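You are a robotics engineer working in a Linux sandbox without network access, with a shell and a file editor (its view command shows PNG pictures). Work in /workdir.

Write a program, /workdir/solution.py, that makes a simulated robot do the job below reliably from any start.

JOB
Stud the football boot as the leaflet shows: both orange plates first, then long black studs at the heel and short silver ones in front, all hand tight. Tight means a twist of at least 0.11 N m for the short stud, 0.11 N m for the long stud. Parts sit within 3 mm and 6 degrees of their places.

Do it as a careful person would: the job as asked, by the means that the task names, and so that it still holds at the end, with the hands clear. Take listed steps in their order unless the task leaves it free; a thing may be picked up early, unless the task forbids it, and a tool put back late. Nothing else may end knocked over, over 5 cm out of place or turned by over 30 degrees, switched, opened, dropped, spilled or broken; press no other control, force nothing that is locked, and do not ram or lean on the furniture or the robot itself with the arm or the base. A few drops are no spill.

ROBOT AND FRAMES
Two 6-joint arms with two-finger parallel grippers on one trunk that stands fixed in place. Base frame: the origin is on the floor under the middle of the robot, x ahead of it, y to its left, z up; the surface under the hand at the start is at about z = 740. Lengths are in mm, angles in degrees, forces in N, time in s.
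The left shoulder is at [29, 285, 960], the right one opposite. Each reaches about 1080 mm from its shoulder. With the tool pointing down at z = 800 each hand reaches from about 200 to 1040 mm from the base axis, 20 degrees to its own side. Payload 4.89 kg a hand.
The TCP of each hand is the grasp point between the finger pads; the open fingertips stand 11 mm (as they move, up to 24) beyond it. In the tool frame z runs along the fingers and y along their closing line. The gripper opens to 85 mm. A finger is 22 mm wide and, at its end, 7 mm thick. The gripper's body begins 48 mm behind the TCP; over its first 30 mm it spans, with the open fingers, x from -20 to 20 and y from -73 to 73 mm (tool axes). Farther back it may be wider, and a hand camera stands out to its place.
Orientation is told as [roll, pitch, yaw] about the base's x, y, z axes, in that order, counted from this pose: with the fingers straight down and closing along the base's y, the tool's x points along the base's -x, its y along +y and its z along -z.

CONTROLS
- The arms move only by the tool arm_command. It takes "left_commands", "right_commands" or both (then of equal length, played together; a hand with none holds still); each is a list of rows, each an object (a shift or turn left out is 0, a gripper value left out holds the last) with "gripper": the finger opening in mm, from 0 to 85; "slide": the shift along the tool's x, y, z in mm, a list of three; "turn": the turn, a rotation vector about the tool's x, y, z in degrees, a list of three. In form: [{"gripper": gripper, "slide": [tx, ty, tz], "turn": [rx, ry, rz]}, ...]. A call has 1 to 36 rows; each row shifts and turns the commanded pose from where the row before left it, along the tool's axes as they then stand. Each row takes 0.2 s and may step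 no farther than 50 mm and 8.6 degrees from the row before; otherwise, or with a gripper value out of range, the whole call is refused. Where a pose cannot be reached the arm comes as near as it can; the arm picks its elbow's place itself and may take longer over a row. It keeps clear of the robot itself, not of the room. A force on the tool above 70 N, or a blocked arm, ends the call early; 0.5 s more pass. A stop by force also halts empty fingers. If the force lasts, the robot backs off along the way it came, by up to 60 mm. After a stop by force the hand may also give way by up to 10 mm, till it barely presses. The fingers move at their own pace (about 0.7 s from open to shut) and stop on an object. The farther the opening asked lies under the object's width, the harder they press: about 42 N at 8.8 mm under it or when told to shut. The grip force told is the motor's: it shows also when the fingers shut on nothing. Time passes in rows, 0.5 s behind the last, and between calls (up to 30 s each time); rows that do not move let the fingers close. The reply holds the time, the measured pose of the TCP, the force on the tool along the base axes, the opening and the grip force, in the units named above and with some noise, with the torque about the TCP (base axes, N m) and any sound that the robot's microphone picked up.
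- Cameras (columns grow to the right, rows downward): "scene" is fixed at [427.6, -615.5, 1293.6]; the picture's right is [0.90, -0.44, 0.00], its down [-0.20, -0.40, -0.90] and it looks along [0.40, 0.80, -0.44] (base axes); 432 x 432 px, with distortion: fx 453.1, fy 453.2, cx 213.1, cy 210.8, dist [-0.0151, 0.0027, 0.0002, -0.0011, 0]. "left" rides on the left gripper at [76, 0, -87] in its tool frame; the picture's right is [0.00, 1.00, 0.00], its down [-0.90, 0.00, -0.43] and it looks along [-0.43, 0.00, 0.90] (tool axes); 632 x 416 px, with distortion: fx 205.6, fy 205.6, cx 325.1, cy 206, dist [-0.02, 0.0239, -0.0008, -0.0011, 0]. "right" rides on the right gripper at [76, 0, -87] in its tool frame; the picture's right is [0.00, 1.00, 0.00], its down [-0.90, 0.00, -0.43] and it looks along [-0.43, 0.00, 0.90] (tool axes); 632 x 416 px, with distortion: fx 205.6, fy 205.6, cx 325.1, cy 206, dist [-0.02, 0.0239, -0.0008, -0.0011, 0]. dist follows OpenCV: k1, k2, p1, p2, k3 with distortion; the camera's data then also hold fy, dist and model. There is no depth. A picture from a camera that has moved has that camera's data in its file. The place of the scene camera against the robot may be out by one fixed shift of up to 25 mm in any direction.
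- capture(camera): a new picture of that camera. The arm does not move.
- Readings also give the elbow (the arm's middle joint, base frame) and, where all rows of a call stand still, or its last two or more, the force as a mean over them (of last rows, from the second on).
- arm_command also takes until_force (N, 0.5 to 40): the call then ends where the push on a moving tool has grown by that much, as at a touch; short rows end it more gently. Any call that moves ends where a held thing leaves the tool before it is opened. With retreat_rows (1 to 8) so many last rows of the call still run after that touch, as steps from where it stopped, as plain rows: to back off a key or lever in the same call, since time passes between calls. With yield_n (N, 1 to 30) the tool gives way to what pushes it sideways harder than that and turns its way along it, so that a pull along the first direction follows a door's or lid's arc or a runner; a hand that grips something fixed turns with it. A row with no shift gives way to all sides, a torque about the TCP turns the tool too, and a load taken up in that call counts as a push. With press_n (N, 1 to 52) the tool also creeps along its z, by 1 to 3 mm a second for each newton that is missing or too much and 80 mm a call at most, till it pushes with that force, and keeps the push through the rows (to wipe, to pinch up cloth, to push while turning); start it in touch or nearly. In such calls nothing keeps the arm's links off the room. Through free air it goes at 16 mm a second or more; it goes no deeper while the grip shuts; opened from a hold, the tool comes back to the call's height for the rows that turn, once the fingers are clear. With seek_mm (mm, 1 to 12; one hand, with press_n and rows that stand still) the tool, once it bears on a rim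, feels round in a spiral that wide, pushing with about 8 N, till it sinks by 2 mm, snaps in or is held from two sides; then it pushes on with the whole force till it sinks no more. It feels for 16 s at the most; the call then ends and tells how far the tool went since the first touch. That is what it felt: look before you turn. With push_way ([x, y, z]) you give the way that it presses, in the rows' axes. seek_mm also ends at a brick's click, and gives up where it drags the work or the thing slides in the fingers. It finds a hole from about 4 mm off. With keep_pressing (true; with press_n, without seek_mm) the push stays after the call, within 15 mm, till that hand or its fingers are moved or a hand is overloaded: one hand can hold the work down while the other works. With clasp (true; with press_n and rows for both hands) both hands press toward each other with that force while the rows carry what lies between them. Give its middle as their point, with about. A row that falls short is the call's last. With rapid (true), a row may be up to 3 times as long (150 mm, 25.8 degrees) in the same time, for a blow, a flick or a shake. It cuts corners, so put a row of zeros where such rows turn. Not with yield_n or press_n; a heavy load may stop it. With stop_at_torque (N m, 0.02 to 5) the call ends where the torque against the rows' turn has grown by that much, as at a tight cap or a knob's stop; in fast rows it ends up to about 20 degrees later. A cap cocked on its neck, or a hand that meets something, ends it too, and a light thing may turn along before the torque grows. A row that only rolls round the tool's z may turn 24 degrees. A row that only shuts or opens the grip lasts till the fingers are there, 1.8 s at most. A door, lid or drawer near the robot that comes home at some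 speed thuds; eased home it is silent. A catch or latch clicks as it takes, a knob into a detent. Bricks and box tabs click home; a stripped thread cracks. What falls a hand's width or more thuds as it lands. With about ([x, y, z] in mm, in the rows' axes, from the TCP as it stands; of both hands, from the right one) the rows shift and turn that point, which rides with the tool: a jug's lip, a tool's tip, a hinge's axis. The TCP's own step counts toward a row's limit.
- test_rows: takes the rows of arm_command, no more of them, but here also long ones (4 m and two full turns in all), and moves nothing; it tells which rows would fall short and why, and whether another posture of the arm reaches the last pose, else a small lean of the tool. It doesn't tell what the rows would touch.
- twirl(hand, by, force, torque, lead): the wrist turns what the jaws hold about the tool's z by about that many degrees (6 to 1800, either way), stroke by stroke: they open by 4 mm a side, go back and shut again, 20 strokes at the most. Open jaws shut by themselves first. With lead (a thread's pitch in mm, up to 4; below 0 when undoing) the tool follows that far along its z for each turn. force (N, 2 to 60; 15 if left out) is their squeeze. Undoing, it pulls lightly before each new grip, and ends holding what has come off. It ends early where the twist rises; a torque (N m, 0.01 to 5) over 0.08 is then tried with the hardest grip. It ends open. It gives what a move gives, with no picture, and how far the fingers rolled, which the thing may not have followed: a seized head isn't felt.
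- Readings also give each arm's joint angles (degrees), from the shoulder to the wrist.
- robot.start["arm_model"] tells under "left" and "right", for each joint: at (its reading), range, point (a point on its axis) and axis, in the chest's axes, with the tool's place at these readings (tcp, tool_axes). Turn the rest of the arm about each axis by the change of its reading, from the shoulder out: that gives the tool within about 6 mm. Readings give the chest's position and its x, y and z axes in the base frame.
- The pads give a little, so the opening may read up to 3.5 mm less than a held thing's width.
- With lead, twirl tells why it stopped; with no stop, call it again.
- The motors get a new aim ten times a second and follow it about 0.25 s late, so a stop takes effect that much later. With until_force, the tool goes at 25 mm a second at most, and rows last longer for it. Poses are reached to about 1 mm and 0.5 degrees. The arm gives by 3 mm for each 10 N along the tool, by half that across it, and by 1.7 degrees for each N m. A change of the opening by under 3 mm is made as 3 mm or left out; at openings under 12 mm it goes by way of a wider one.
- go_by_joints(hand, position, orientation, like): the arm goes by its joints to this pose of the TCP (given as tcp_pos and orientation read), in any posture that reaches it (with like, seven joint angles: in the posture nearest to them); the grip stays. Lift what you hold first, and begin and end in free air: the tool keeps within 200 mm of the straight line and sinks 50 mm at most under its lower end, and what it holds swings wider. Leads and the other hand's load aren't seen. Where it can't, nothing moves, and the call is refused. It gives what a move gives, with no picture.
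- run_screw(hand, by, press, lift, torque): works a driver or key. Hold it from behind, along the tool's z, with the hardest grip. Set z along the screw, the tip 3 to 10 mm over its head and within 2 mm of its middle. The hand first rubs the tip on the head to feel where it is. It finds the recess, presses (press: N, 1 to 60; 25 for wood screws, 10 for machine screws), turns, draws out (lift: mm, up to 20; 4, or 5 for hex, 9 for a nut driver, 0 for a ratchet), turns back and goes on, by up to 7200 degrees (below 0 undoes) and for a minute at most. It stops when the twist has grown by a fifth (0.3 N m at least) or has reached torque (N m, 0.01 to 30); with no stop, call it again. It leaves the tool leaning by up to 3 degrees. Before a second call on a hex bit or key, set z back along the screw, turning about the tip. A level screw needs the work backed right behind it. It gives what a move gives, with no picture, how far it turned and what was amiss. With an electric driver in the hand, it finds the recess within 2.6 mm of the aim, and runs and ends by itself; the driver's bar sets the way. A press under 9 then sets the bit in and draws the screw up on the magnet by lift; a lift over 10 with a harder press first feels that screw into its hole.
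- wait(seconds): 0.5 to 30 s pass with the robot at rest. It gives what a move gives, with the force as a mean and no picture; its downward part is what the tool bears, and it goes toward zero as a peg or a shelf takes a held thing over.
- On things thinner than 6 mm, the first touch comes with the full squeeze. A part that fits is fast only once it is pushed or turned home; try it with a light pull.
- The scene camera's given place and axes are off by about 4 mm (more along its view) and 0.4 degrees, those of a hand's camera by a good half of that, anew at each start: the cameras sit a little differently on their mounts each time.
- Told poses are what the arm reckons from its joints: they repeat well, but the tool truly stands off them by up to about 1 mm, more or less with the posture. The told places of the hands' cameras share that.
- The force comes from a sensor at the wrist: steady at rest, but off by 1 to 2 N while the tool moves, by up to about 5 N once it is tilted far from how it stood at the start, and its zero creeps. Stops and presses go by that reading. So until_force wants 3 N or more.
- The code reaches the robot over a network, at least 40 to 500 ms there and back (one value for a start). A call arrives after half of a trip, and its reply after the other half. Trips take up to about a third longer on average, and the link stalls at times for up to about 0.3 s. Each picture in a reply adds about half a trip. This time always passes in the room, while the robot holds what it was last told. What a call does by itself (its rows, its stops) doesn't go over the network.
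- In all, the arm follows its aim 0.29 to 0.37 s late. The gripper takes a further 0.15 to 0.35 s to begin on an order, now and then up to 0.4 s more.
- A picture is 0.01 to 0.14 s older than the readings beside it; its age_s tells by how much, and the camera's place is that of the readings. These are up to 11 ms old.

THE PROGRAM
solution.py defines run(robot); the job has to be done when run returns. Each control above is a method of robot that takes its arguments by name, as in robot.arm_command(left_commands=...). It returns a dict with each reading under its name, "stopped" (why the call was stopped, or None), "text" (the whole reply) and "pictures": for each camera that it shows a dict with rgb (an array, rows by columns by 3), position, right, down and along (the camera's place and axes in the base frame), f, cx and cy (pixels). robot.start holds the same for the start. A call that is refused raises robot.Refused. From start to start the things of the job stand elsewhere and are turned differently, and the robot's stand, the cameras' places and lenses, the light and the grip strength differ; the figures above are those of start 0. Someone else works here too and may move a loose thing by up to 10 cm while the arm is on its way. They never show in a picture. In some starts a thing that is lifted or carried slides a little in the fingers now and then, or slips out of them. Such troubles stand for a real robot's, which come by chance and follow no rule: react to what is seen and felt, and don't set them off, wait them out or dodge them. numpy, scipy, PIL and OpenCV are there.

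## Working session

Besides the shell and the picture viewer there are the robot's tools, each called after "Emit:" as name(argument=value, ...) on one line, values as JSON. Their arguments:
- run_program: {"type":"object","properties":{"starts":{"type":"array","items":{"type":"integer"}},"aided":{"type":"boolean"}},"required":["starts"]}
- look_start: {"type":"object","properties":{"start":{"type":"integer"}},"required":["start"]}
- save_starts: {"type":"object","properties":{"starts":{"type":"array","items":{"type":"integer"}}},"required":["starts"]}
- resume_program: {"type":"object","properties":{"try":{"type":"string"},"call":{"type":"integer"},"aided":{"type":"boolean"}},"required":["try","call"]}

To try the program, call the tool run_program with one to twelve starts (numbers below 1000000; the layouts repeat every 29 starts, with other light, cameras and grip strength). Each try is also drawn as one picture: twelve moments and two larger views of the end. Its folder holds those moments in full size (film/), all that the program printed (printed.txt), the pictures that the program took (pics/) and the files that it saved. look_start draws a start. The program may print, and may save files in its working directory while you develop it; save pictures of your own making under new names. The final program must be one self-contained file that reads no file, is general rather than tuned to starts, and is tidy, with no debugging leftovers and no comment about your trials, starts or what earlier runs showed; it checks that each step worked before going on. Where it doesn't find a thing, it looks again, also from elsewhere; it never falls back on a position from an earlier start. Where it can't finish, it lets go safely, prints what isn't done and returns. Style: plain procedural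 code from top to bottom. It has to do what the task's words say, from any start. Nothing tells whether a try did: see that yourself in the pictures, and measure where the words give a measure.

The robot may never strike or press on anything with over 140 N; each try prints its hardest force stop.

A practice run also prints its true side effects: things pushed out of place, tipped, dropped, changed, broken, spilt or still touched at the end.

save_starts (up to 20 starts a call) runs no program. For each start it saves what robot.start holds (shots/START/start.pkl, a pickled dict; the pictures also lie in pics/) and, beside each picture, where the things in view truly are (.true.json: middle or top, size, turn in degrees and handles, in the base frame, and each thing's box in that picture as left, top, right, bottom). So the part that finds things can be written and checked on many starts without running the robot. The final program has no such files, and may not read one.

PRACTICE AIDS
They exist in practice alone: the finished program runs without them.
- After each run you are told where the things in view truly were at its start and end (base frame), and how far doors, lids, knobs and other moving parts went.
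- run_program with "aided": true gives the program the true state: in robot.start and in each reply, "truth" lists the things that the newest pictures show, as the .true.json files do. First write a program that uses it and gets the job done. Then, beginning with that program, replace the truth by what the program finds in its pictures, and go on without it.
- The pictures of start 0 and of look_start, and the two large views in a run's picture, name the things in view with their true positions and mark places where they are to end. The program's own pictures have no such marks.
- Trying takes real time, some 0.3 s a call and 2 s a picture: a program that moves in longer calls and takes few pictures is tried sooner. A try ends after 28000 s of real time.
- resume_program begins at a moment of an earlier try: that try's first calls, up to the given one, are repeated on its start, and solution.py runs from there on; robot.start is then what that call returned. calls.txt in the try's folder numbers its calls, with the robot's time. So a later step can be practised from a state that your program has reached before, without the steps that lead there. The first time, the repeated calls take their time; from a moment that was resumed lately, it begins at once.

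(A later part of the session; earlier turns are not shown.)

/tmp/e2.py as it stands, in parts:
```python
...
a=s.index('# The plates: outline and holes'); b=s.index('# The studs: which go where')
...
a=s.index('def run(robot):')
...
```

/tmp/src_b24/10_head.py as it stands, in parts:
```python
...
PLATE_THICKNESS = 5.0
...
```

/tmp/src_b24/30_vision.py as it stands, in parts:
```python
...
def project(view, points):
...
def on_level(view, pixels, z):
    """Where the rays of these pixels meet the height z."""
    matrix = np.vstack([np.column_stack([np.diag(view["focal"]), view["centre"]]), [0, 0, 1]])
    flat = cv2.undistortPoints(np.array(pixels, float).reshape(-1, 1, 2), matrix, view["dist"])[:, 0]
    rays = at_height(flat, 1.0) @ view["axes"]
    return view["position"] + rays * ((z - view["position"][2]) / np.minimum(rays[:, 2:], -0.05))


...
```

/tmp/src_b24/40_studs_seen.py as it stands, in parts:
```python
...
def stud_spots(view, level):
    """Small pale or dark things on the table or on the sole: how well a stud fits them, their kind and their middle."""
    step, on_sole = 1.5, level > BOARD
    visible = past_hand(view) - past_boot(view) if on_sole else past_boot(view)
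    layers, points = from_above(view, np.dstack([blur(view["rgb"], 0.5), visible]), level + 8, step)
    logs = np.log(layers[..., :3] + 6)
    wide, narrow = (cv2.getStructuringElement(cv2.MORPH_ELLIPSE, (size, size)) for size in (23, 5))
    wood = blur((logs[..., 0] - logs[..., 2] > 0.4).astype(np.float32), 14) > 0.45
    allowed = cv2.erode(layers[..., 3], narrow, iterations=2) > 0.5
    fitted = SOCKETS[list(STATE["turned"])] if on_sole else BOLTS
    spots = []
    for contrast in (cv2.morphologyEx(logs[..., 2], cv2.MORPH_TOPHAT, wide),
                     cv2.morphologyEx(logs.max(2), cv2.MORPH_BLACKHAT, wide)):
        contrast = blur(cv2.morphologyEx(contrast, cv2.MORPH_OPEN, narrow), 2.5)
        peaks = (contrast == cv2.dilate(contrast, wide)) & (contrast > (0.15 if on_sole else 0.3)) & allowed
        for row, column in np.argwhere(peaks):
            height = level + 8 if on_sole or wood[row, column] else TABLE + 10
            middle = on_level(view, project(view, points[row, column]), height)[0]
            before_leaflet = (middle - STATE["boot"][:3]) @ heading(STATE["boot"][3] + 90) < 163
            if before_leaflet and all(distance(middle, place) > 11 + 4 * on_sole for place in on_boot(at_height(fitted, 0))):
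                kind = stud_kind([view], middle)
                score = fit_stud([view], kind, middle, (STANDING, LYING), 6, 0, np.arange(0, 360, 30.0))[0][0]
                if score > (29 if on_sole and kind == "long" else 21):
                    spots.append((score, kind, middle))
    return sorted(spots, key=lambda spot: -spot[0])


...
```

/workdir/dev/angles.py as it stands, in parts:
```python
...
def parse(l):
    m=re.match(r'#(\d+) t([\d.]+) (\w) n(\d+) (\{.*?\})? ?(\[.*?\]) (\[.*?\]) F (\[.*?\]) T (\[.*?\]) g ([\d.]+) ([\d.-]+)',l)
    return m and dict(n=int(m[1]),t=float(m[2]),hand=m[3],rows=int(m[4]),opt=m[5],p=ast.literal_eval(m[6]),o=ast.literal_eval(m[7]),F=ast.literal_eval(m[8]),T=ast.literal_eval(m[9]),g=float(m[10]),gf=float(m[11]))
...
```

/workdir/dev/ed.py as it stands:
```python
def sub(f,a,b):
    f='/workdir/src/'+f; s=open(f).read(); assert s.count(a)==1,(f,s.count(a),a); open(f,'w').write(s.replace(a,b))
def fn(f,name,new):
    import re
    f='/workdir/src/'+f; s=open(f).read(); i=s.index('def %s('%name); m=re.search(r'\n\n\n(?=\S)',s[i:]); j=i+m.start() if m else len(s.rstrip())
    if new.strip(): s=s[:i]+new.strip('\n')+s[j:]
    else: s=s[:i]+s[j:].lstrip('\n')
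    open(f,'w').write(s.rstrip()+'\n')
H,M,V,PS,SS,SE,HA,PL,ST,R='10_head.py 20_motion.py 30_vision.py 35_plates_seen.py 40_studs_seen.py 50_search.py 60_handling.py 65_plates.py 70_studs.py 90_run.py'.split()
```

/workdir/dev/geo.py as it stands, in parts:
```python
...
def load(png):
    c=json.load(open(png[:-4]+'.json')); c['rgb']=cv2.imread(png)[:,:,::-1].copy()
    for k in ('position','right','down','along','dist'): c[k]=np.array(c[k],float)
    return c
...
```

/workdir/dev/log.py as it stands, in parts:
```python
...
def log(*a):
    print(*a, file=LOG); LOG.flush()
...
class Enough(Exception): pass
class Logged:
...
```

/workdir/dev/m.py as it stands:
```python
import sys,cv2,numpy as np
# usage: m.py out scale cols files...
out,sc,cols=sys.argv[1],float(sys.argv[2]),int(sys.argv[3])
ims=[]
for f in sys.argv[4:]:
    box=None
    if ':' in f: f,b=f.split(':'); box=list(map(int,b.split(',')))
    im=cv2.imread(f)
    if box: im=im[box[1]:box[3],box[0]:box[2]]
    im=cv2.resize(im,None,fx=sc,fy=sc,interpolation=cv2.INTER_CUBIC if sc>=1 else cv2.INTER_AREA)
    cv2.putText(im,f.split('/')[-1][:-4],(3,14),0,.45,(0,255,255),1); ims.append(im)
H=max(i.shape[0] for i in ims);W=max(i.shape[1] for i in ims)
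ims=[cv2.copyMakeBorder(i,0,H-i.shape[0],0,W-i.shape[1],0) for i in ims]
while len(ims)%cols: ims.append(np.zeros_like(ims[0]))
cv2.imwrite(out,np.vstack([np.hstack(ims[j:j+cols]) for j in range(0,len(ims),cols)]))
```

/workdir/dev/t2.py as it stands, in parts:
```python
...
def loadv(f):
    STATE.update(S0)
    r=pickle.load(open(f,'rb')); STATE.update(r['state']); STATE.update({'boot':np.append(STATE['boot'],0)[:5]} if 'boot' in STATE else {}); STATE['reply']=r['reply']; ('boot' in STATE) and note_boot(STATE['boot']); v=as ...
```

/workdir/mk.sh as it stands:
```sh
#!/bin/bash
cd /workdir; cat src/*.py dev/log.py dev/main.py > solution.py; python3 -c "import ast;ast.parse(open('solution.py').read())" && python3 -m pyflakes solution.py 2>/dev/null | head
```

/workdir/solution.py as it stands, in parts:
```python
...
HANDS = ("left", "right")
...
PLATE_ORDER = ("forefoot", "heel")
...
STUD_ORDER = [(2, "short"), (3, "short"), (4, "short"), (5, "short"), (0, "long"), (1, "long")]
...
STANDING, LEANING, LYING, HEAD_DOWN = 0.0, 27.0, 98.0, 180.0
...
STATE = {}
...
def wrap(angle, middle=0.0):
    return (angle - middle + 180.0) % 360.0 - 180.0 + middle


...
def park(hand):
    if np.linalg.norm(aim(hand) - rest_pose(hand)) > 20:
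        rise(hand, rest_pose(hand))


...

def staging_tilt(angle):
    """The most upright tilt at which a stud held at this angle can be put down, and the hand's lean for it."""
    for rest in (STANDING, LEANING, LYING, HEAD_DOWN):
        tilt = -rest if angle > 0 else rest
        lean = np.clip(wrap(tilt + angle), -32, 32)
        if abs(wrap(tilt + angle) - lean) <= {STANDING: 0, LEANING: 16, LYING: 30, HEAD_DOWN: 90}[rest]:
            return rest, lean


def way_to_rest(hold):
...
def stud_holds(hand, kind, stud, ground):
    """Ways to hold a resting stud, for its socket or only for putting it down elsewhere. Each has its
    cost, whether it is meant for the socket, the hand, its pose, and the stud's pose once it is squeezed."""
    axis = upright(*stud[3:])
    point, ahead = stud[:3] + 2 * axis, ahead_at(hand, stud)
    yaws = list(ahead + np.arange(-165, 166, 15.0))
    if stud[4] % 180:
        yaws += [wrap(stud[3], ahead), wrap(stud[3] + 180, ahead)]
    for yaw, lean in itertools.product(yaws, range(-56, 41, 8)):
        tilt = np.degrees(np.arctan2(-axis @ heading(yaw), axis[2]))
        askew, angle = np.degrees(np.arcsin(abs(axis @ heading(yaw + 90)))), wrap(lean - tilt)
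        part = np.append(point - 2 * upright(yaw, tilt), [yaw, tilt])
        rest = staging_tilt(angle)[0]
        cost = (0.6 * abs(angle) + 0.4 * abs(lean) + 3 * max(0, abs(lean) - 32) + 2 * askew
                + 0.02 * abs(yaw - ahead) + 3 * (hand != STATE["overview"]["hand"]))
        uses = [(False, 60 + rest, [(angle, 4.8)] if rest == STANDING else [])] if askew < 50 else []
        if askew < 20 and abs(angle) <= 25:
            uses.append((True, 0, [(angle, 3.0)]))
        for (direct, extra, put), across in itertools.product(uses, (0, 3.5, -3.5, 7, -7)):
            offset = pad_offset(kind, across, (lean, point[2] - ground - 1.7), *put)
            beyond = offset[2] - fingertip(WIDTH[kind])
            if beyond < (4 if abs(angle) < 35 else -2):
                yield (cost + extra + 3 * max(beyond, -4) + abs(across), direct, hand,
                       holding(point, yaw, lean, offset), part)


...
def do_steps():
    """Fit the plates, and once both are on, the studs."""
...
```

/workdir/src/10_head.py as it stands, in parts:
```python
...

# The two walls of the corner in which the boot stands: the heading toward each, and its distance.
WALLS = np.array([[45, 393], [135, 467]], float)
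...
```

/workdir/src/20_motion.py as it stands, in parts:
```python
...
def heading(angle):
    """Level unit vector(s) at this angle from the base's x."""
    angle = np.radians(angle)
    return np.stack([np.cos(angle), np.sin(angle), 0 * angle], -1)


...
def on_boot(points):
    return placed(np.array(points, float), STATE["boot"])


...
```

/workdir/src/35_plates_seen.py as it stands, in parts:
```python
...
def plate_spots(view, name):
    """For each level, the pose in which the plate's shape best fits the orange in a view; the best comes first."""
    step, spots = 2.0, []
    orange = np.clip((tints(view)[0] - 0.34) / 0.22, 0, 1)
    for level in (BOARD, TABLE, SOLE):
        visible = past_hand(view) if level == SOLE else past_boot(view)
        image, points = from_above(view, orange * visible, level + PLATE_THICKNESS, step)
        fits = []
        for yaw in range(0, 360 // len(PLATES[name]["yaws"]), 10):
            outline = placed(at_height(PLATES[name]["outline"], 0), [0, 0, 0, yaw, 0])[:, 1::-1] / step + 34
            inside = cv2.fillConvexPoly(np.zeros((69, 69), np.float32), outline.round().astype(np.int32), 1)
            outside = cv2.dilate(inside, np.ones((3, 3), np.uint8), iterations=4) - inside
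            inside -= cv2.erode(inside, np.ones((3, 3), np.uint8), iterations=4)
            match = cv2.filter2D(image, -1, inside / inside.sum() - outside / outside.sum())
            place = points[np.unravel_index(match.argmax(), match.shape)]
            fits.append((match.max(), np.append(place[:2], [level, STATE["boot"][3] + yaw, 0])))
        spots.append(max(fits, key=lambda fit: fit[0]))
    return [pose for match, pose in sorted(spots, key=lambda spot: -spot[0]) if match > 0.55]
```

```bash
cd /workdir; tail -24 runs/025_start119/log.txt | cut -c1-200; for d in runs/02[345]_start*/ runs/018*/; do grep -v '^#' $d/log.txt | grep -E '^   (stud long|plan.*False)' | awk -v d=$d '/stud long/{s=$0; match($0,/\] \[[-0-9., ]*\]/); p=substr($0,RSTART+2,RLENGTH-2); if(f) print d, "  -> ", p; f=0; k=1; next} /plan/{if(k){printf "%s %s %s", $2,$4, $9; f=1}; k=0}' | grep -v 025_start119; done
```

```text
#1002 t2262.6 r n25  [681.5, 4.0, 965.0] [-0.3, 0.1, 128.8] F [0.8, 0.5, 1.3] T [-0.06, 0.1, 0.0] g 50.0 0.0 
#1003 t2264.9 r n7  [682.0, 4.1, 859.0] [-0.3, 0.1, 128.8] F [0.9, 0.6, 1.4] T [-0.08, 0.12, 0.01] g 50.0 0.1 
#1004 t2268.1 r n5 {'until_force': 12.0} [682.1, 4.0, 810.1] [-0.3, 0.1, 128.8] F [2.0, 0.3, 0.8] T [-0.04, 0.28, 0.02] g 50.0 0.1 
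#1005 capture right
   stud long [682.0, 4.3, 750.0] [687.8, 6.4, 751.1, 42.0, 98.0] [(98, 35.5), (27, 21.7), (0, 19.5), (180, 19.1), (0, 15.4), (27, 13.8), (98, 9.9), (180, 9.5)] 2
   plan 129.9 False right [679.9, 0.0, 768.3, 42.0, 24.0] [687.6, 6.9, 749.9, 42.0, 98.0] [-1.9, -0.0, 20.9] 0.0
#1006 t2275.1 r n23  [671.4, -7.7, 965.4] [-0.3, -23.9, 42.2] F [0.8, 0.5, 0.5] T [-0.06, 0.08, 0.03] g 50.0 0.0 
#1007 t2276.5 r n1  [671.3, -7.7, 965.4] [-0.2, -24.4, 42.2] F [0.8, 0.2, 0.1] T [-0.01, 0.04, 0.07] g 31.9 0.1 
#1008 t2278.7 r n7  [672.2, -7.4, 842.9] [-0.2, -24.2, 42.2] F [1.3, -0.2, 0.8] T [0.01, 0.15, 0.09] g 31.9 0.0 
#1009 t2281.8 r n4 {'until_force': 12.0} [671.8, -7.6, 794.0] [-0.2, -24.2, 42.2] F [1.2, 0.1, 0.0] T [0.0, 0.11, 0.08] g 31.9 0.1 
#1010 capture right
   refit long [0.5, 0.0, 0.0, 0.0, 0.0] 34.4 False
#1011 t2283.5 r n3  [676.0, -4.0, 783.0] [-0.2, -24.2, 42.2] F [1.3, 0.2, 0.7] T [-0.04, 0.14, 0.07] g 31.9 0.0 
#1012 t2286.0 r n8 {'until_force': 4.0} [680.6, 0.5, 768.6] [-0.2, -24.2, 42.2] F [0.5, 0.0, 0.2] T [0.01, 0.0, 0.06] g 31.9 0.0 
#1013 t2288.0 r n1  [680.6, 0.5, 768.5] [-0.2, -24.2, 42.2] F [0.6, -0.5, 0.1] T [0.08, 0.01, 0.08] g 18.9 43.4 
#1014 t2289.4 r n3  [680.6, 0.4, 778.6] [-0.2, -24.2, 42.2] F [0.6, -0.2, 0.1] T [0.05, 0.02, 0.05] g 18.9 43.9 
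#1015 t2294.1 r n19  [664.6, 7.1, 970.1] [0.1, 32.3, 54.4] F [0.7, 1.4, 1.1] T [-0.09, 0.06, 0.02] g 18.9 43.8 
#1016 t2296.7 r n9  [693.6, 23.1, 827.7] [0.1, 32.1, 54.3] F [0.6, 1.7, 1.5] T [-0.09, 0.04, 0.02] g 18.9 44.5 
#1017 t2299.8 r n4 {'until_force': 12.0} [697.8, 18.1, 781.3] [0.1, 32.2, 54.3] F [0.8, 1.2, 2.0] T [0.0, 0.05, 0.01] g 18.9 44.1 
#1018 t2302.5 r n13 {'until_force': 4.0} [698.3, 18.5, 766.9] [0.1, 32.2, 54.3] F [0.5, 0.5, 2.4] T [-0.03, 0.12, -0.04] g 18.9 44.1 STOP stopped in row 10 (right hand): the force on the tool changed 
#1019 t2303.9 r n1  [698.3, 18.5, 766.9] [0.1, 32.2, 54.3] F [0.9, 0.6, 1.1] T [0.0, 0.1, -0.04] g 31.9 0.0 
#1020 t2307.3 r n13  [664.2, 7.6, 969.6] [0.1, 31.7, 54.3] F [1.2, 2.2, 0.9] T [-0.19, 0.16, -0.01] g 31.9 0.1 
#1021 t2311.7 r n18  [416.8, -545.6, 1147.2] [0.3, -0.3, -0.3] F [1.6, 0.7, 0.2] T [-0.08, 0.22, 0.01] g 31.9 0.2 
END
59.1 right 0.0]runs/023_start100/   ->  [805.6, -182.2, 759.8, 0.0, 0.0]
59.1 right 0.0]runs/023_start100/   ->  [730.1, 19.9, 744.1, 0.0, 0.0]
59.1 right 0.0]runs/023_start105/   ->  [656.4, 44.9, 744.4, 0.0, 0.0]
191.7 right 32.0]runs/024_start108/   ->  [630.6, 193.5, 750.4, 90.0, 98.0]
130.6 right 24.0]
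130.0 right -24.0]runs/024_start90/   ->  [748.2, -173.9, 759.5, 0.0, 0.0]
129.8 right 24.0]runs/024_start90/   ->  [693.4, 2.7, 748.7, 24.0, 98.0]
129.6 right 24.0]runs/024_start90/   ->  [694.0, 8.7, 743.7, 57.0, 27.0]
59.1 right 0.0]runs/025_start115/   ->  [656.8, 45.1, 744.3, 0.0, 0.0]
129.9 right 24.0]
117.0 right 8.0]runs/018_start98/   ->  [691.8, -61.3, 743.9, 303.0, 29.0]
```

```bash
cd /workdir; tail -25 runs/022_start96/solution.py | cut -c1-200; ls dev; grep -n 'capture' runs/025_start119/log.txt | sed -n '44,56p' | tr '\n' ' '; grep -n 'twist 0' runs/025_start119/log.txt
```

```text
                p, ax = q, axes_of(q)
            extra = {"push_way": (-UP @ STATE["aim_axes"][hand]).round(4).tolist()} if way else {}
            STATE["reply"] = robot.arm_command(left_commands=out, **kw, **extra); STATE["aim"][hand], STATE["aim_axes"][hand] = p, ax
            if STATE["reply"]["stopped"]: log("STOP", STATE["reply"]["stopped"])
        rows([arc[0]] * 3)
        log("press", force, lean, across, gap, way, "dz", r1(dz), "idle", r1(idle, 3), r1(reading(hand, "ft_force") - F0), r1(measured_pose(hand) - arc[0]), reading(hand, "finger_gap"))
        tw = []; FF = []
        for k in range(1, 19, 2):
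            rows(arc[k:k + 2]); tw.append(twist_on(hand, top) - idle); FF.append(r1(reading(hand, "ft_force") - F0, 0))
        log("    ", r1(tw, 2), FF[::2], r1(measured_pose(hand) - arc[-1]), reading(hand, "finger_gap"))
        take_measured_as_aim(hand)
        play(hand, along([aim(hand), shifted(aim(hand), 30 * UP)], 8) + [shifted(aim(hand), 30 * UP)]); take_measured_as_aim(hand); log('   up', r1(aim(hand) - arc[-1]))
        log("   ->", yaw(), r1(twist_on(hand, top), 3))
    log(yaw())
    press(45, 12, 10.0, 0, True)
    press(45, 12, 10.0, 0, False)
    press(45, 6, 10.0, 0, True)
    press(45, 6, 0.0, 0, True)
    press(45, 20, 10.0, 0, True)
    press(45, 12, 8.0, 0, True)
    press(45, 12, 10.0, 5, True)
    press(45, 0, 0.0, 0)
    press(45, 0, 0.0, 5)
array=np.array
ARMS= {'left': {'shoulder': array([ 60.2, 420. , 960. ]), 'offset': -134.03102999999996, 'length': 817.0065876629145, 'wrist': 99.93722030074784, 'hand': 242.06842000000003}, 'right': {'shoulder': arr
a.py
angles.py
around.sh
boots.pkl
brass0.py
cover.py
drops.py
e1.py
e2.py
e3.py
ed.py
fails.py
geo.py
held.py
lib0.py
log.py
m.py
main.py
mont.py
padcal.py
plans.py
pv.py
rib.py
t1.py
t10.py
t11.py
t12.py
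t2.py
t3.py
t4.py
t5.py
t6.py
t7.py
t8.py
t9.py
tops.py
walls.py
x1.py
727:#613 capture right 734:#618 capture right 749:#632 capture right 755:#637 capture right 759:#641 capture right 766:#646 capture right 781:#660 capture right 787:#665 capture right 791:#669 capture right 798:#674 capture right 813:#688 capture right 819:#693 capture right 823:#697 capture right 195:   twist 0.229 1532.0
346:   twist 0.151 1299.2
434:   twist 0.227 1520.8
591:   twist 0.19 1545.9
712:   twist 0.197 1533.7
```

```bash
cd /workdir; python3 - <<'E'
exec(open('dev/ed.py').read())
fn(HA,'staging_tilt','''
def staging_tilt(angle):
    """The most upright tilt at which a stud held at this angle can be put down, and the hand's lean for it."""
    for rest in (STANDING, LEANING, LYING, HEAD_DOWN):
        tilt = -rest if angle > 0 else rest
        lean = np.clip(wrap(tilt + angle), -40, 32)
        if abs(wrap(tilt + angle) - lean) <= {STANDING: 0, LEANING: 8, LYING: 30, HEAD_DOWN: 90}[rest]:
            return rest, lean
''')
sub(ST,'''        rest = staging_tilt(angle)[0]
''','''        rest, put_lean = staging_tilt(angle)
''')
sub(ST,'''        uses = [(False, 60 + rest, [(angle, 4.8)] if rest == STANDING else [])] if askew < 50 else []
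''','''        put = {STANDING: [(put_lean, 4.8)], LEANING: [(put_lean, 8.0)]}.get(rest, [])
        uses = [(False, 60 + rest, put)] if askew < 50 else []
''')
E
cat > mkr.sh <<'E'
#!/bin/bash
# resume build: mkr.sh try call
cd /workdir; cat src/*.py dev/log.py > solution.py
cat >> solution.py <<P
def run(robot):
    import pickle, base64, zlib
    rec = pickle.loads(zlib.decompress(base64.b64decode("$(python3 -c "
import pickle,base64,zlib
r=pickle.load(open('runs/$1/v_%03d.pkl'%$2,'rb')); r['state'].pop('overview',0); print(base64.b64encode(zlib.compress(pickle.dumps({'state':r['state'],'reply':r['reply']}))).decode())")")))
    STATE.update(rec["state"], reply=rec["reply"], robot=Logged(robot)); STATE["robot"].n = $2
    global STUD_ORDER, PLATE_ORDER, persist
    _persist = persist
    def persist(what, step, *a):
        if a and a[0] in STATE["done"]: STATE["done"].remove(a[0]); return True
        if len(STATE["done"]) >= ${3:-99}: raise Enough()
        return _persist(what, step, *a)
    try:
        do_steps()
        for hand in HANDS: park(hand)
    except Enough:
        print("dev limit")
    log("END")
P
python3 -c "import ast;ast.parse(open('solution.py').read())"
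E
chmod +x mkr.sh; ./mk.sh; OMP_NUM_THREADS=1 python3 dev/plans.py > /tmp/plans_new.txt; cut -c1-200 /tmp/plans_new.txt | grep -o -E '^[0-9]+|[SL]~[^|]*|FAIL' | tr '\n' ' '; ./mkr.sh 025_start119 632
```

```text
0 S~0 r8  1 S~0 l-16  2 S~97 r-75 staged  3 L~100 r76 staged  ARCS r281/0 r117/18 r328/0 r109/6 l328/0 l164/6 4 S~97 r65 staged  5 S~0 r8  6 S~0 r8  7 S~97 r65 staged  8 S~0 r0  9 10 11 FAIL 12 S~0 l24  13 S~0 r24  14 S~0 r8  15 S~0 r16 staged  16 17 S~97 r121 staged  18 S~0 r8  19 S~0 r16  20 21 S~0 l24  22 S~0 r0  23 24 25 S~0 l16  26 S~0 r8  27 28 S~0 r8  
```

Emit:
resume_program(try="025_start119", call=632, aided=true)

```text
start 119: the program ran to its end; ended at 1741 s after 137 calls; force stops 0; side effects: none; picture: runs/026_start119/film.png
truly, at the start (base frame, mm): forefoot plate middle [715.0, 213.0, 768.0], turned -64.0 degrees; heel plate middle [807.0, 259.0, 762.0], turned -64.0 degrees; short stud middle [772.0, -128.0, 765.0], turned -118.0 degrees; short stud middle [724.0, -217.0, 765.0], turned -118.0 degrees; short stud middle [819.0, -154.0, 765.0], turned -118.0 degrees; short stud middle [796.0, -198.0, 765.0], turned -118.0 degrees; long stud middle [748.0, -173.0, 768.0], turned -118.0 degrees; long stud middle [821.0, -268.0, 748.0], turned -164.0 degrees; stud holder middle [772.0, -185.0, 750.0], turned -118.0 degrees; plate rest middle [755.0, 233.0, 750.0], turned -64.0 degrees
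truly, at the end (base frame, mm): forefoot plate middle [871.0, -48.0, 898.0], turned -90.0 degrees; heel plate middle [873.0, 97.0, 892.0], turned -90.0 degrees; short stud middle [846.0, -76.0, 900.0], turned -166.0 degrees; short stud middle [892.0, -76.0, 900.0], turned -165.0 degrees; short stud middle [845.0, -18.0, 900.0], turned -155.0 degrees; short stud middle [899.0, -18.0, 900.0], turned -160.0 degrees; long stud middle [854.0, 97.0, 903.0], turned -148.0 degrees; long stud middle [894.0, 97.0, 903.0], turned -46.0 degrees; rail rest middle [377.0, 719.0, 749.0], turned -45.0 degrees
The long stud in socket 2 bears 0.16 N m.
```

```bash
cd /workdir; grep -v '^#' runs/026_start119/log.txt | grep -v -E 'spots|turned' | cut -c1-200; grep FAIL /tmp/plans_new.txt;  grep -E '^(17|4|7) ' /tmp/plans_new.txt
```

```text
   stud long [684.6, -3.3, 750.0] [685.8, 6.5, 751.3, 51.0, 98.0] [(98, 33.8), (27, 25.3), (0, 23.7), (180, 20.3), (27, 17.1), (98, 12.4), (0, 8.3), (180, 7.7)] 2
   plan 134.9 False right [677.4, -3.6, 768.0, -126.0, -32.0] [685.3, 7.3, 749.9, -126.0, -98.0] [1.8, 0.0, 22.5] 0.0
   refit long [-0.3, -1.2, 0.0, 0.0, 0.0] 24.7 False
   stud long [691.4, 12.1, 750.0] [691.9, 13.5, 745.2, 117.0, 27.0] [(27, 34.3), (98, 28.0), (180, 24.2), (0, 17.6), (27, 18.9), (98, 17.3), (0, 12.7), (180, 9.0)] 2
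   plan 13.0 True left [695.0, 7.7, 768.3, -63.0, -24.0] [691.9, 13.7, 744.7, -63.0, -27.0] [-3.4, 0.0, 24.3] 156.2
   refit long [0.2, -0.3, 0.0, 0.0, 0.0] 35.3 False
   touch [0.0, 0.0, -0.64]
   pull [-1.3, -0.8, -6.7] 0.0
   caught 93.71428571428571
   twists [-0.05, 0.18, 0.14, 0.14, 0.15, 0.15, 0.2, 0.16] -0.007 -0.009 proud 0.0 lean 6.0
   twist 0.162 1534.8
END
11 boot [872.0, -118.0] | f r0 | h l-8 | S r8 | S r8 | S r16 | S r8 | L r16 | long FAIL [880.0, -309.0, 751.0]  ARCS r281/0 r156/12 r328/0 r273/0 l328/0 l140/24
4 boot [836.0, -12.0] | f l0 | h l0 | S r8 | S r8 | S~97 r65 staged | S r8 | L l24 | L r0 staged  ARCS l328/0 l156/12 r328/0 r281/0 l328/0 l328/0
7 boot [836.0, -12.0] | f l0 | h l0 | S r8 | S r8 | S~97 r65 staged | S r8 | L l0 | L l16  ARCS l328/0 l156/12 r328/0 r281/0 l328/0 l328/0
17 boot [872.0, 23.0] | f l-8 | h l0 | S l8 | S l8 | S~97 r121 staged | S l8 | L l0 | L l8  ARCS l328/0 l140/18 r328/0 r140/30 l328/0 l328/0
```

```bash
cd /workdir; python3 - <<'E'
exec(open('dev/ed.py').read())
sub(ST,'''        put = {STANDING: [(put_lean, 4.8)], LEANING: [(put_lean, 8.0)]}.get(rest, [])
        uses = [(False, 60 + rest, put)] if askew < 50 else []
''','''        uses = [(False, 75 + rest, [])] if askew < 50 else []
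        if askew < 50 and rest <= LEANING:
            uses.append((False, 60 + rest, [(put_lean, 8.0 if rest else 4.8)]))
''')
E
./mk.sh;  OMP_NUM_THREADS=1 python3 dev/plans.py 11 17 4; python3 -c "
import json
for t in json.load(open('shots/11/pics/000_right.true.json'))['things']: print(t['name'],t['centre'],t.get('yaw'),t.get('tilt'))"; grep -B1 'plan.*False' runs/018_start98/log.txt | cut -c1-200
```

```text
11 boot [872.0, -118.0] | f r0 | h l-8 | S r8 | S r8 | S r16 | S r8 | L r16 | L~29 r-33 staged  ARCS r281/0 r156/12 r328/0 r273/0 l328/0 l140/24
17 boot [872.0, 23.0] | f l-8 | h l0 | S l8 | S l8 | S~97 r121 staged | S l8 | L l0 | L l8  ARCS l328/0 l140/18 r328/0 r140/30 l328/0 l328/0
4 boot [836.0, -12.0] | f l0 | h l0 | S r8 | S r8 | S~97 r65 staged | S r8 | L l24 | L r0 staged  ARCS l328/0 l156/12 r328/0 r281/0 l328/0 l328/0
forefoot plate [718.0, 148.0, 768.0] -84.0 0
heel plate [820.0, 160.0, 762.0] -84.0 0
short stud [789.0, -228.0, 765.0] -87.0 0
short stud [794.0, -328.0, 765.0] -87.0 0
short stud [843.0, -226.0, 765.0] -87.0 0
short stud [845.0, -276.0, 765.0] -87.0 0
long stud [791.0, -278.0, 768.0] -87.0 0
long stud [880.0, -309.0, 751.0] -33.0 29
plate rest [763.0, 154.0, 750.0] -84.0 0
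stud holder [818.0, -277.0, 750.0] -87.0 0
   stud long [882.3, -313.2, 750.0] [881.5, -314.0, 743.4, 303.0, 29.0] [(29, 32.6), (98, 27.5), (0, 26.0), (180, 21.6), (0, 26.9), (98, 25.1), (29, 22.4), (180, 13.0)] 2
   plan 117.0 False right [885.1, -312.9, 769.1, -1.9, 8.0] [881.8, -312.8, 744.5, -1.9, 15.9] [6.7, 0.0, 23.8] 0.0
```

```bash
cd /workdir; for r in 023_start108 018_start90; do echo $r; grep -n -E 'capture|TROUBLE|plate f' runs/$r/log.txt | sed -n '9,26p' | cut -c1-150; done; cat > dev/moved.py <<'E'
import pickle,glob,sys,numpy as np
for run in sorted(glob.glob(sys.argv[1])):
    seen={}
    for f in sorted(glob.glob(run+'/v_*.pkl'),key=lambda f:int(f.split('v_')[-1][:-4])):
        r=pickle.load(open(f,'rb')); held=r['state'].get('hold')
        for t in r['truth']:
            n=t['name']
            if n.endswith('stud'): continue
            c=np.array(t['centre'])
            if n in seen and np.linalg.norm(c-seen[n])>4 and c[2]<775 and abs(c[2]-seen[n][2])<1: print(run,f[-7:-4],n,seen[n],c)
            seen[n]=c
E
python3 dev/moved.py 'runs/02[345]_*'; python3 dev/moved.py 'runs/018_*'
```

```text
023_start108
30:#29 capture right
35:#33 capture left
36:   plate forefoot [729.0, 417.7, 760.0, 259.9, 0.0] [727.9, 417.9, 760.2, 263.4, 3.0] 0.22
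42:#38 capture left
43:   plate forefoot [727.9, 417.8, 760.0, 263.6, 0.0] [728.7, 418.3, 759.4, 263.6, 0.5] 0.22
50:TROUBLE The forefoot plate stopped in row 11 (left hand): the held thing left the tool; the commanded pose is now the measured one
57:#50 capture left
58:   plate forefoot [780.9, 385.7, 760.0, 259.9, 0.0] [778.3, 385.5, 765.2, 260.7, 16.0] 0.25
64:#55 capture left
65:   plate forefoot [779.8, 384.3, 760.0, 263.8, 0.0] [779.3, 386.1, 764.0, 265.3, -1.5] 0.16
70:TROUBLE The forefoot plate the fingers missed it
76:#64 capture left
77:   plate forefoot [780.9, 385.7, 760.0, 259.9, 0.0] [778.3, 385.7, 766.0, 260.9, 16.0] 0.25
83:#69 capture left
84:   plate forefoot [780.0, 384.4, 760.0, 263.9, 0.0] [779.3, 385.5, 763.1, 265.1, -1.0] 0.17
89:TROUBLE The forefoot plate the fingers missed it
95:#78 capture left
96:   plate forefoot [780.9, 385.7, 760.0, 259.9, 0.0] [779.3, 386.2, 767.0, 259.4, 15.5] 0.25
018_start90
30:#29 capture right
35:#33 capture left
36:   plate forefoot [716.2, 213.7, 760.0, -59.9, 0.0] [714.5, 212.8, 759.9, -63.9, 0.0] 0.17
43:#39 capture right
44:   plate forefoot [714.5, 212.8, 760.0, -63.9, 0.0] [714.5, 212.3, 759.8, -63.7, 1.5] 0.2
52:TROUBLE The forefoot plate stopped in row 12 (right hand): the held thing left the tool; the commanded pose is now the measured one
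59:#51 capture right
60:   plate forefoot [586.3, 153.5, 740.0, -29.9, 0.0] [587.8, 144.1, 759.2, -28.2, 5.5] 0.29
66:#56 capture right
67:   plate forefoot [588.0, 143.7, 760.0, -26.7, 0.0] [587.8, 148.6, 751.4, -26.1, -0.2] 0.25
72:TROUBLE The forefoot plate the fingers missed it
78:#65 capture right
79:   plate forefoot [586.3, 153.5, 740.0, -29.9, 0.0] [588.2, 143.8, 760.4, -28.4, 6.0] 0.29
85:#70 capture right
86:   plate forefoot [588.2, 143.9, 760.0, -26.8, 0.0] [588.4, 148.5, 750.6, -26.3, 0.0] 0.25
91:TROUBLE The forefoot plate the fingers missed it
97:#79 capture right
98:   plate forefoot [586.3, 153.5, 740.0, -29.9, 0.0] [587.9, 144.6, 758.4, -28.3, 5.2] 0.29
runs/023_start101 069 forefoot plate [811. 279. 768.] [806. 279. 768.]
```

```bash
cd /workdir; sed -i 's/    global STUD_ORDER, PLATE_ORDER, persist/    note_boot(STATE["boot"])\n    global persist/' mkr.sh; ./mkr.sh 023_start108 50 1
```

```text
(no output)
```

Emit:
resume_program(try="023_start108", call=50, aided=true)

```text
start 108: the program ran to its end; ended at 356 s after 117 calls; force stops 0; side effects: none; picture: runs/027_start108/film.png
truly, at the start (base frame, mm): forefoot plate middle [729.0, 417.0, 768.0], turned -96.0 degrees; heel plate middle [831.0, 407.0, 762.0], turned -96.0 degrees; short stud middle [656.0, -1.0, 765.0], turned -72.0 degrees; short stud middle [687.0, -96.0, 765.0], turned -72.0 degrees; short stud middle [905.0, -3.0, 750.0], turned 153.0 degrees; short stud middle [723.0, -32.0, 765.0], turned -72.0 degrees; long stud middle [672.0, -49.0, 768.0], turned -72.0 degrees; long stud middle [738.0, -80.0, 768.0], turned -72.0 degrees; stud holder middle [697.0, -41.0, 750.0], turned -72.0 degrees
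truly, at the end (base frame, mm): forefoot plate middle [836.0, 129.0, 898.0], turned -90.0 degrees; heel plate middle [832.0, 407.0, 762.0], turned -96.0 degrees; short stud middle [656.0, -1.0, 765.0], turned -72.0 degrees; short stud middle [687.0, -96.0, 765.0], turned -72.0 degrees; short stud middle [905.0, -3.0, 750.0], turned 153.0 degrees; short stud middle [723.0, -32.0, 765.0], turned -72.0 degrees; long stud middle [672.0, -49.0, 768.0], turned -72.0 degrees; long stud middle [738.0, -80.0, 768.0], turned -72.0 degrees; stud holder middle [697.0, -41.0, 750.0], turned -72.0 degrees; boot leaflet middle [1109.0, 158.0, 873.0], turned -90.0 degrees; plate rest middle [778.0, 412.0, 750.0], turned -97.0 degrees
The forefoot plate: stopped in row 18 (left hand): the held thing left the tool; the commanded pose is now the measured one.
dev limit
```

```bash
cd /workdir; cut -c1-190 runs/027_start108/log.txt | grep -E -v '^#[0-9]+ t' ; ./mkr.sh 018_start90 51 1
```

```text
#54 capture left
   plate forefoot [780.9, 385.7, 760.0, 259.9, 0.0] [778.3, 385.4, 765.4, 260.8, 15.8] 0.24
   seated? [-9.0, -7.5, -0.75, -4.5, 0.0] 0.02
#59 capture left
#63 capture left
   upside down [776.9, 360.8, 761.4, 259.8, 0.2] 0.23
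   plan {'hand': 'left', 'name': 'forefoot upside down', 'reverse': np.True_, 'offset': array([0. , 0. , 9.2]), 'angle': np.float64(0.0)} [776.9, 360.8, 761.4, 259.8, 0.0]
#68 capture left
   plate forefoot upside down [776.9, 360.8, 761.4, 259.8, 0.0] [777.1, 361.8, 760.8, 259.8, 0.0] 0.19
   refit forefoot upside down [0.38, 1.5, -1.38, 0.0, 0.0] 0.19
#82 capture right
   plate forefoot [714.7, 211.8, 740.0, 259.9, 0.0] [707.8, 208.3, 760.1, 261.8, 5.0] 0.37
   seated? [5.62, 9.75, -4.88, -0.5, 0.0] 0.02
#87 capture right
#91 capture right
   upside down [707.4, 185.8, 752.2, 258.8, 0.8] 0.36
   plan {'hand': 'right', 'name': 'forefoot upside down', 'reverse': np.False_, 'offset': array([-4. ,  0. , 11.4]), 'angle': np.float64(-52.0)} [707.4, 185.8, 752.2, 258.8, 0.0]
#97 capture right
   plate forefoot upside down [707.4, 185.8, 752.2, 258.8, 0.0] [707.3, 185.5, 751.9, 258.8, 0.8] 0.33
   refit forefoot upside down [-0.09, -0.28, -0.38, 0.0, 0.75] 0.33
#110 capture right
   plate forefoot [584.7, 167.9, 740.0, 219.9, 0.0] [586.0, 167.2, 741.8, 218.4, 1.5] 0.36
   seated? [2.25, 10.5, -2.25, 0.0, 0.0] 0.02
   plan {'hand': 'left', 'name': 'forefoot', 'reverse': np.True_, 'offset': array([ 0. ,  0. , 30.9]), 'angle': np.float64(0.0)} [585.9, 167.3, 740.0, 218.4, 0.0]
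#116 capture left
   plate forefoot [585.9, 167.3, 740.0, 218.4, 0.0] [586.0, 167.3, 739.5, 218.4, 0.5] 0.33
   refit forefoot [0.0, -0.19, 0.0, -0.25, 0.0] 0.33
    >> heard: thud
TROUBLE The forefoot plate stopped in row 18 (left hand): the held thing left the tool; the commanded pose is now the measured one
#128 capture right
   plate forefoot [756.7, 197.7, 740.0, -70.1, 0.0] [753.3, 197.1, 749.4, -74.1, 2.8] 0.36
   seated? [1.12, 8.62, 5.62, -1.5, 0.0] 0.01
   plan {'hand': 'right', 'name': 'forefoot crosswise', 'reverse': np.False_, 'offset': array([ 4. , -0. , 32.7]), 'angle': np.float64(16.0)} [753.3, 197.1, 749.4, 15.9, 0.0]
#133 capture right
   plate forefoot crosswise [753.3, 197.1, 749.4, 15.9, 0.0] [753.8, 196.8, 748.1, 15.7, 8.2] 0.32
   refit forefoot crosswise [0.56, -0.28, -1.25, -0.25, 8.25] 0.32
#147 capture right
   plate forefoot [654.7, 161.8, 740.0, -50.1, 0.0] [655.4, 161.6, 742.2, -54.6, 0.0] 0.38
   seated? [5.62, 10.12, -4.88, -0.5, 0.0] 0.02
   plan {'hand': 'left', 'name': 'forefoot', 'reverse': np.False_, 'offset': array([ 0. ,  0. , 30.9]), 'angle': np.float64(0.0)} [655.8, 161.6, 740.0, -54.6, 0.0]
#152 capture left
   plate forefoot [655.8, 161.6, 740.0, -54.6, 0.0] [655.9, 161.0, 739.4, -54.9, 0.0] 0.34
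   refit forefoot [0.0, -0.56, 0.0, -0.25, 0.0] 0.34
#159 capture left
   truth-held [-0.2, -0.5, 0.2] -90.0 0 expected lean 0.1
   held forefoot [-0.75, -0.19, -1.03, 0.0, -0.38] 0.24
   touch True [0.26, -0.87, 0.2, -0.13, 0.1]
#167 capture left
   seated? [-0.38, -0.56, -1.31, -0.25, 0.0] 0.2
END
```

View /workdir/runs/027_start108/film.png

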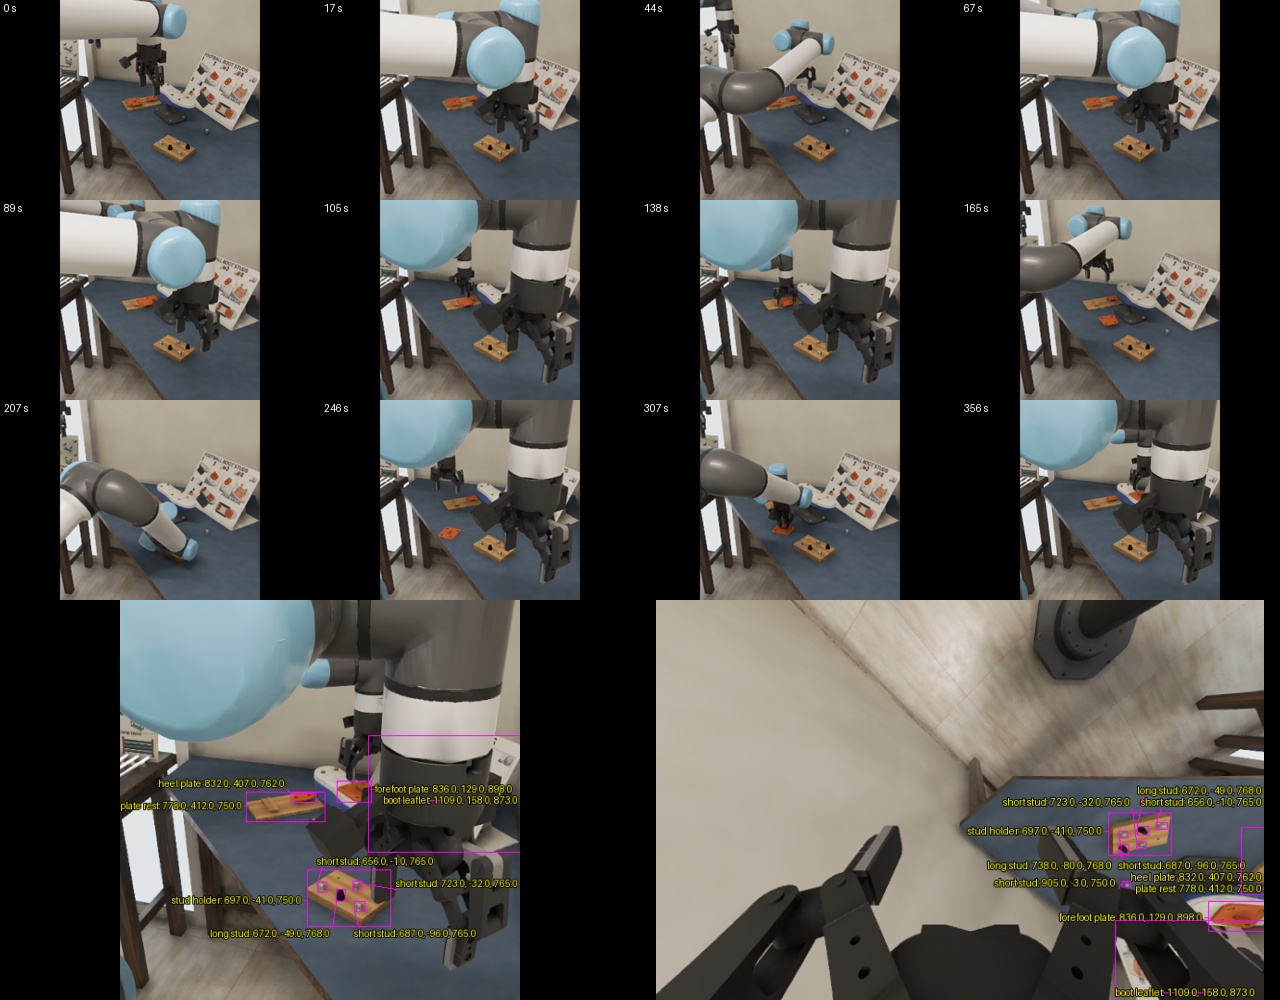

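Emit:
resume_program(try="018_start90", call=51, aided=true)

```text
start 90: the program ran to its end; ended at 2604 s after 927 calls; force stops 0; side effects: none; picture: runs/028_start90/film.png
truly, at the start (base frame, mm): forefoot plate middle [715.0, 213.0, 768.0], turned -64.0 degrees; heel plate middle [807.0, 259.0, 762.0], turned -64.0 degrees; short stud middle [772.0, -128.0, 765.0], turned -118.0 degrees; short stud middle [724.0, -217.0, 765.0], turned -118.0 degrees; short stud middle [819.0, -154.0, 765.0], turned -118.0 degrees; short stud middle [796.0, -198.0, 765.0], turned -118.0 degrees; long stud middle [748.0, -173.0, 768.0], turned -118.0 degrees; long stud middle [821.0, -268.0, 748.0], turned -164.0 degrees; plate rest middle [755.0, 233.0, 750.0], turned -64.0 degrees; stud holder middle [772.0, -185.0, 750.0], turned -118.0 degrees
truly, at the end (base frame, mm): forefoot plate middle [587.0, 149.0, 748.0], turned -31.0 degrees; heel plate middle [807.0, 259.0, 762.0], turned -64.0 degrees; short stud middle [772.0, -128.0, 765.0], turned -118.0 degrees; short stud middle [724.0, -217.0, 765.0], turned -118.0 degrees; short stud middle [819.0, -154.0, 765.0], turned -118.0 degrees; short stud middle [796.0, -198.0, 765.0], turned -118.0 degrees; long stud middle [748.0, -173.0, 768.0], turned -118.0 degrees; long stud middle [821.0, -268.0, 748.0], turned -164.0 degrees; rail rest middle [377.0, 719.0, 749.0], turned -45.0 degrees
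The forefoot plate: no picture shows the forefoot plate.
The forefoot plate: no picture shows the forefoot plate.
The forefoot plate: no picture shows the forefoot plate.
The forefoot plate: no picture shows the forefoot plate.
The forefoot plate: no picture shows the forefoot plate.
The forefoot plate: no picture shows the forefoot plate.
The forefoot plate: no picture shows the forefoot plate.
The forefoot plate: no picture shows the forefoot plate.
The forefoot plate: no picture shows the forefoot plate.
The forefoot plate: no picture shows the forefoot plate.
The forefoot plate: no picture shows the forefoot plate.
The forefoot plate: no picture shows the forefoot plate.
dev limit
```

```bash
cd /workdir; cut -c1-190 runs/028_start90/log.txt | head -24; ls runs/028_start90/*.png | head -5; python3 dev/m.py v/a.png 1 2 $(ls runs/028_start90/v_*.png | head -4)
```

```text
#52 t107.8 r n18  [418.6, -545.6, 1148.4] [0.0, -0.1, -0.1] F [0.3, 0.4, 0.1] T [-0.03, 0.05, -0.01] g 84.8 0.1 
#53 t110.9 l n11  [811.7, 259.6, 1001.1] [-0.1, 0.2, -2.1] F [0.2, -0.2, 0.2] T [0.02, 0.02, 0.02] g 85.1 0.1 
#54 t112.1 l n2  [812.4, 262.5, 1000.0] [-0.2, -0.4, -1.6] F [0.4, -0.3, -0.1] T [0.04, 0.05, 0.02] g 85.1 0.0 
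#55 capture left
#56 t115.0 l n5  [909.4, 233.6, 1000.5] [-0.1, -0.3, -3.3] F [0.4, -0.2, 0.2] T [0.03, 0.05, 0.01] g 85.1 0.1 
#57 t116.3 l n2  [909.4, 233.7, 1000.7] [-0.1, -0.4, -3.3] F [0.3, -0.3, 0.1] T [0.03, 0.06, 0.01] g 85.1 0.1 
#58 capture left
#59 t122.4 l n22  [812.4, 262.2, 1000.5] [-0.1, 0.3, 148.2] F [0.7, -0.4, -0.2] T [0.05, 0.11, 0.01] g 85.1 0.0 
#60 t123.6 l n2  [812.4, 262.1, 1000.3] [-0.1, 0.3, 148.1] F [0.7, -0.4, 0.2] T [0.05, 0.12, 0.02] g 85.1 0.1 
#61 capture left
#62 t132.5 l n36  [812.4, 262.0, 1000.0] [0.3, 0.0, -128.1] F [0.2, -0.1, 0.0] T [0.03, 0.03, 0.02] g 85.1 0.0 
#63 t134.1 l n4  [812.4, 261.9, 1000.0] [0.2, 0.0, -151.7] F [0.3, -0.4, -0.1] T [0.06, 0.04, 0.03] g 85.1 0.0 
#64 t135.4 l n2  [812.4, 261.9, 1000.1] [0.2, 0.0, -151.7] F [0.5, -0.5, 0.0] T [0.06, 0.07, 0.01] g 85.1 0.1 
#65 capture left
#66 t141.5 l n22  [418.3, 545.7, 1147.4] [-0.2, -0.2, 0.2] F [1.0, -0.4, -0.5] T [0.07, 0.13, 0.0] g 85.1 0.0 
#67 t146.3 r n20  [827.8, -10.9, 1001.3] [0.2, 0.1, 19.3] F [0.3, 0.3, -0.2] T [-0.03, 0.04, -0.02] g 84.8 0.1 
#68 t147.6 r n2  [828.1, -11.3, 1002.1] [0.2, 0.1, 19.2] F [0.1, -0.3, 0.0] T [0.05, 0.02, -0.01] g 84.8 0.1 
#69 capture right
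#70 t153.3 r n20  [419.1, -545.0, 1148.0] [0.1, 0.0, 0.2] F [0.4, 0.0, -0.5] T [0.01, 0.05, -0.02] g 84.8 0.0 
#71 t158.5 l n21  [909.6, 233.6, 1001.3] [-0.1, -0.1, 146.6] F [-0.1, 0.0, 0.5] T [0.0, 0.0, 0.01] g 85.1 0.0 
#72 t159.7 l n2  [909.5, 233.6, 1001.2] [-0.1, -0.1, 146.5] F [0.0, -0.3, 0.0] T [0.05, 0.03, 0.02] g 85.1 0.0 
#73 capture left
#74 t168.7 l n36  [909.5, 233.6, 1001.6] [0.1, -0.1, -129.5] F [0.0, -0.7, 0.2] T [0.08, 0.0, 0.01] g 85.1 0.2 
#75 t170.3 l n4  [909.5, 233.5, 1001.8] [0.1, -0.1, -153.4] F [0.2, -0.4, -0.1] T [0.06, 0.03, 0.02] g 85.1 0.0 
runs/028_start90/film.png
runs/028_start90/v_055.png
runs/028_start90/v_058.png
runs/028_start90/v_061.png
runs/028_start90/v_065.png
```

View /workdir/v/a.png

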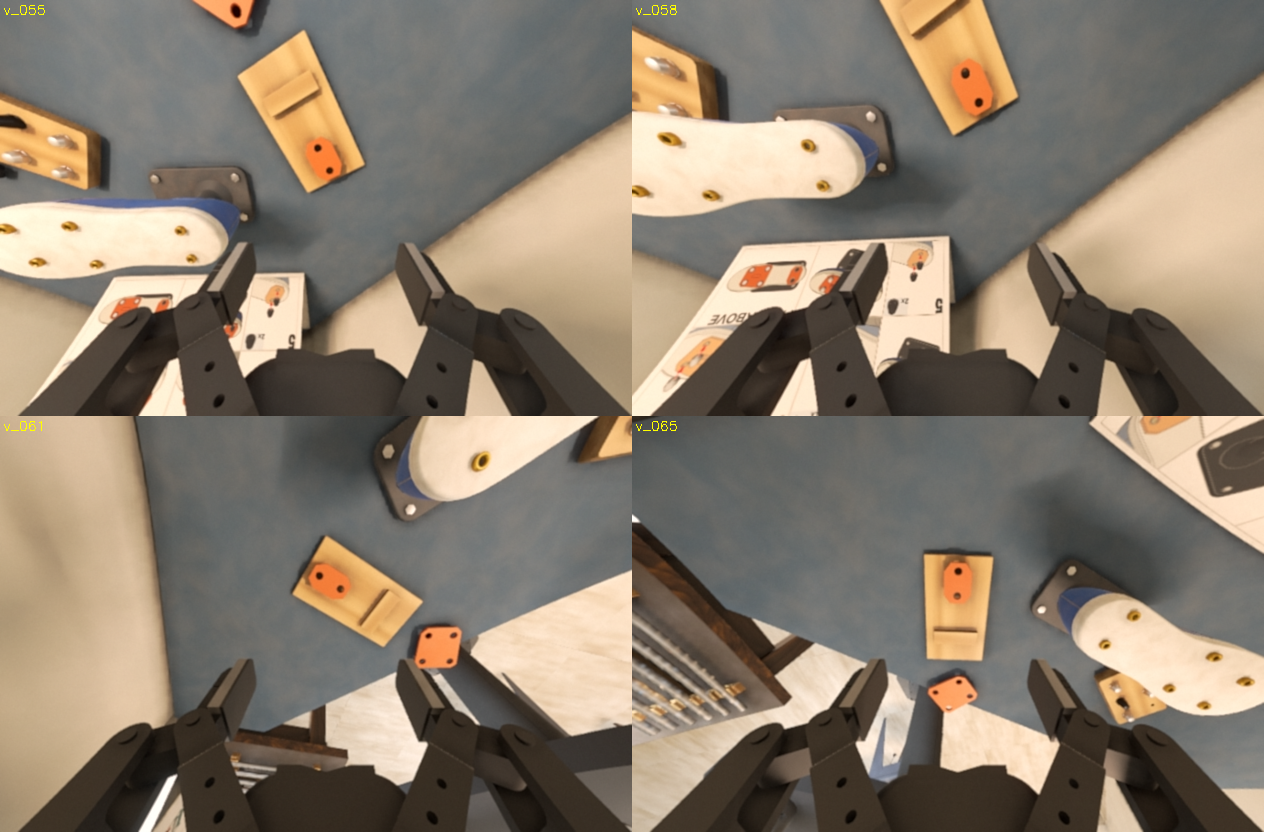

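```bash
cd /workdir; python3 - <<'E'
exec(open('dev/ed.py').read())
fn(V,'from_above','''
def from_above(view, image, z, step, overhang=0):
    """The image laid out over the table at this height, and the points of its cells."""
    across, along_boot = np.meshgrid(np.arange(TABLE_FRONT - overhang, TABLE_BACK, step), np.arange(-560, 500, step))
    points = on_boot(np.column_stack([along_boot.ravel(), across.ravel(), np.full(across.size, z)]))
    points = points.reshape(*across.shape, 3)
    pixels = project(view, points).astype(np.float32)
    return cv2.remap(image, pixels[..., 0], pixels[..., 1], cv2.INTER_LINEAR), points
''')
sub(PS,'level + PLATE_THICKNESS, step)','level + PLATE_THICKNESS, step, 70)')
sub(SS,'''            before_leaflet = (middle - STATE["boot"][:3]) @ heading(STATE["boot"][3] + 90) < 163
''','''            before_leaflet = (middle - STATE["boot"][:3]) @ heading(STATE["boot"][3] + 90) < TABLE_BACK - 3
''')
sub(H,'''# The two walls''','''# Where the table ends on the robot's side of the boot, and where the leaflet stands on the other.
TABLE_FRONT, TABLE_BACK = -300.0, 166.0

# The two walls''')
E
./mk.sh; python3 - <<'E'
exec(open('/workdir/dev/t3.py').read())
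v=loadv('runs/028_start90/v_061.pkl'); b=STATE['boot']
for p in on_level(v,[[470,221],[630,157],[300,283]],740): print((p-b[:3])@heading(b[3]),(p-b[:3])@heading(b[3]+90))
E
./mkr.sh 018_start90 51 1
```

```text
-133.24111507144355 -308.39376292797766
104.70266439476875 -317.31487764757065
-506.5335566652906 -265.4414644380493
```

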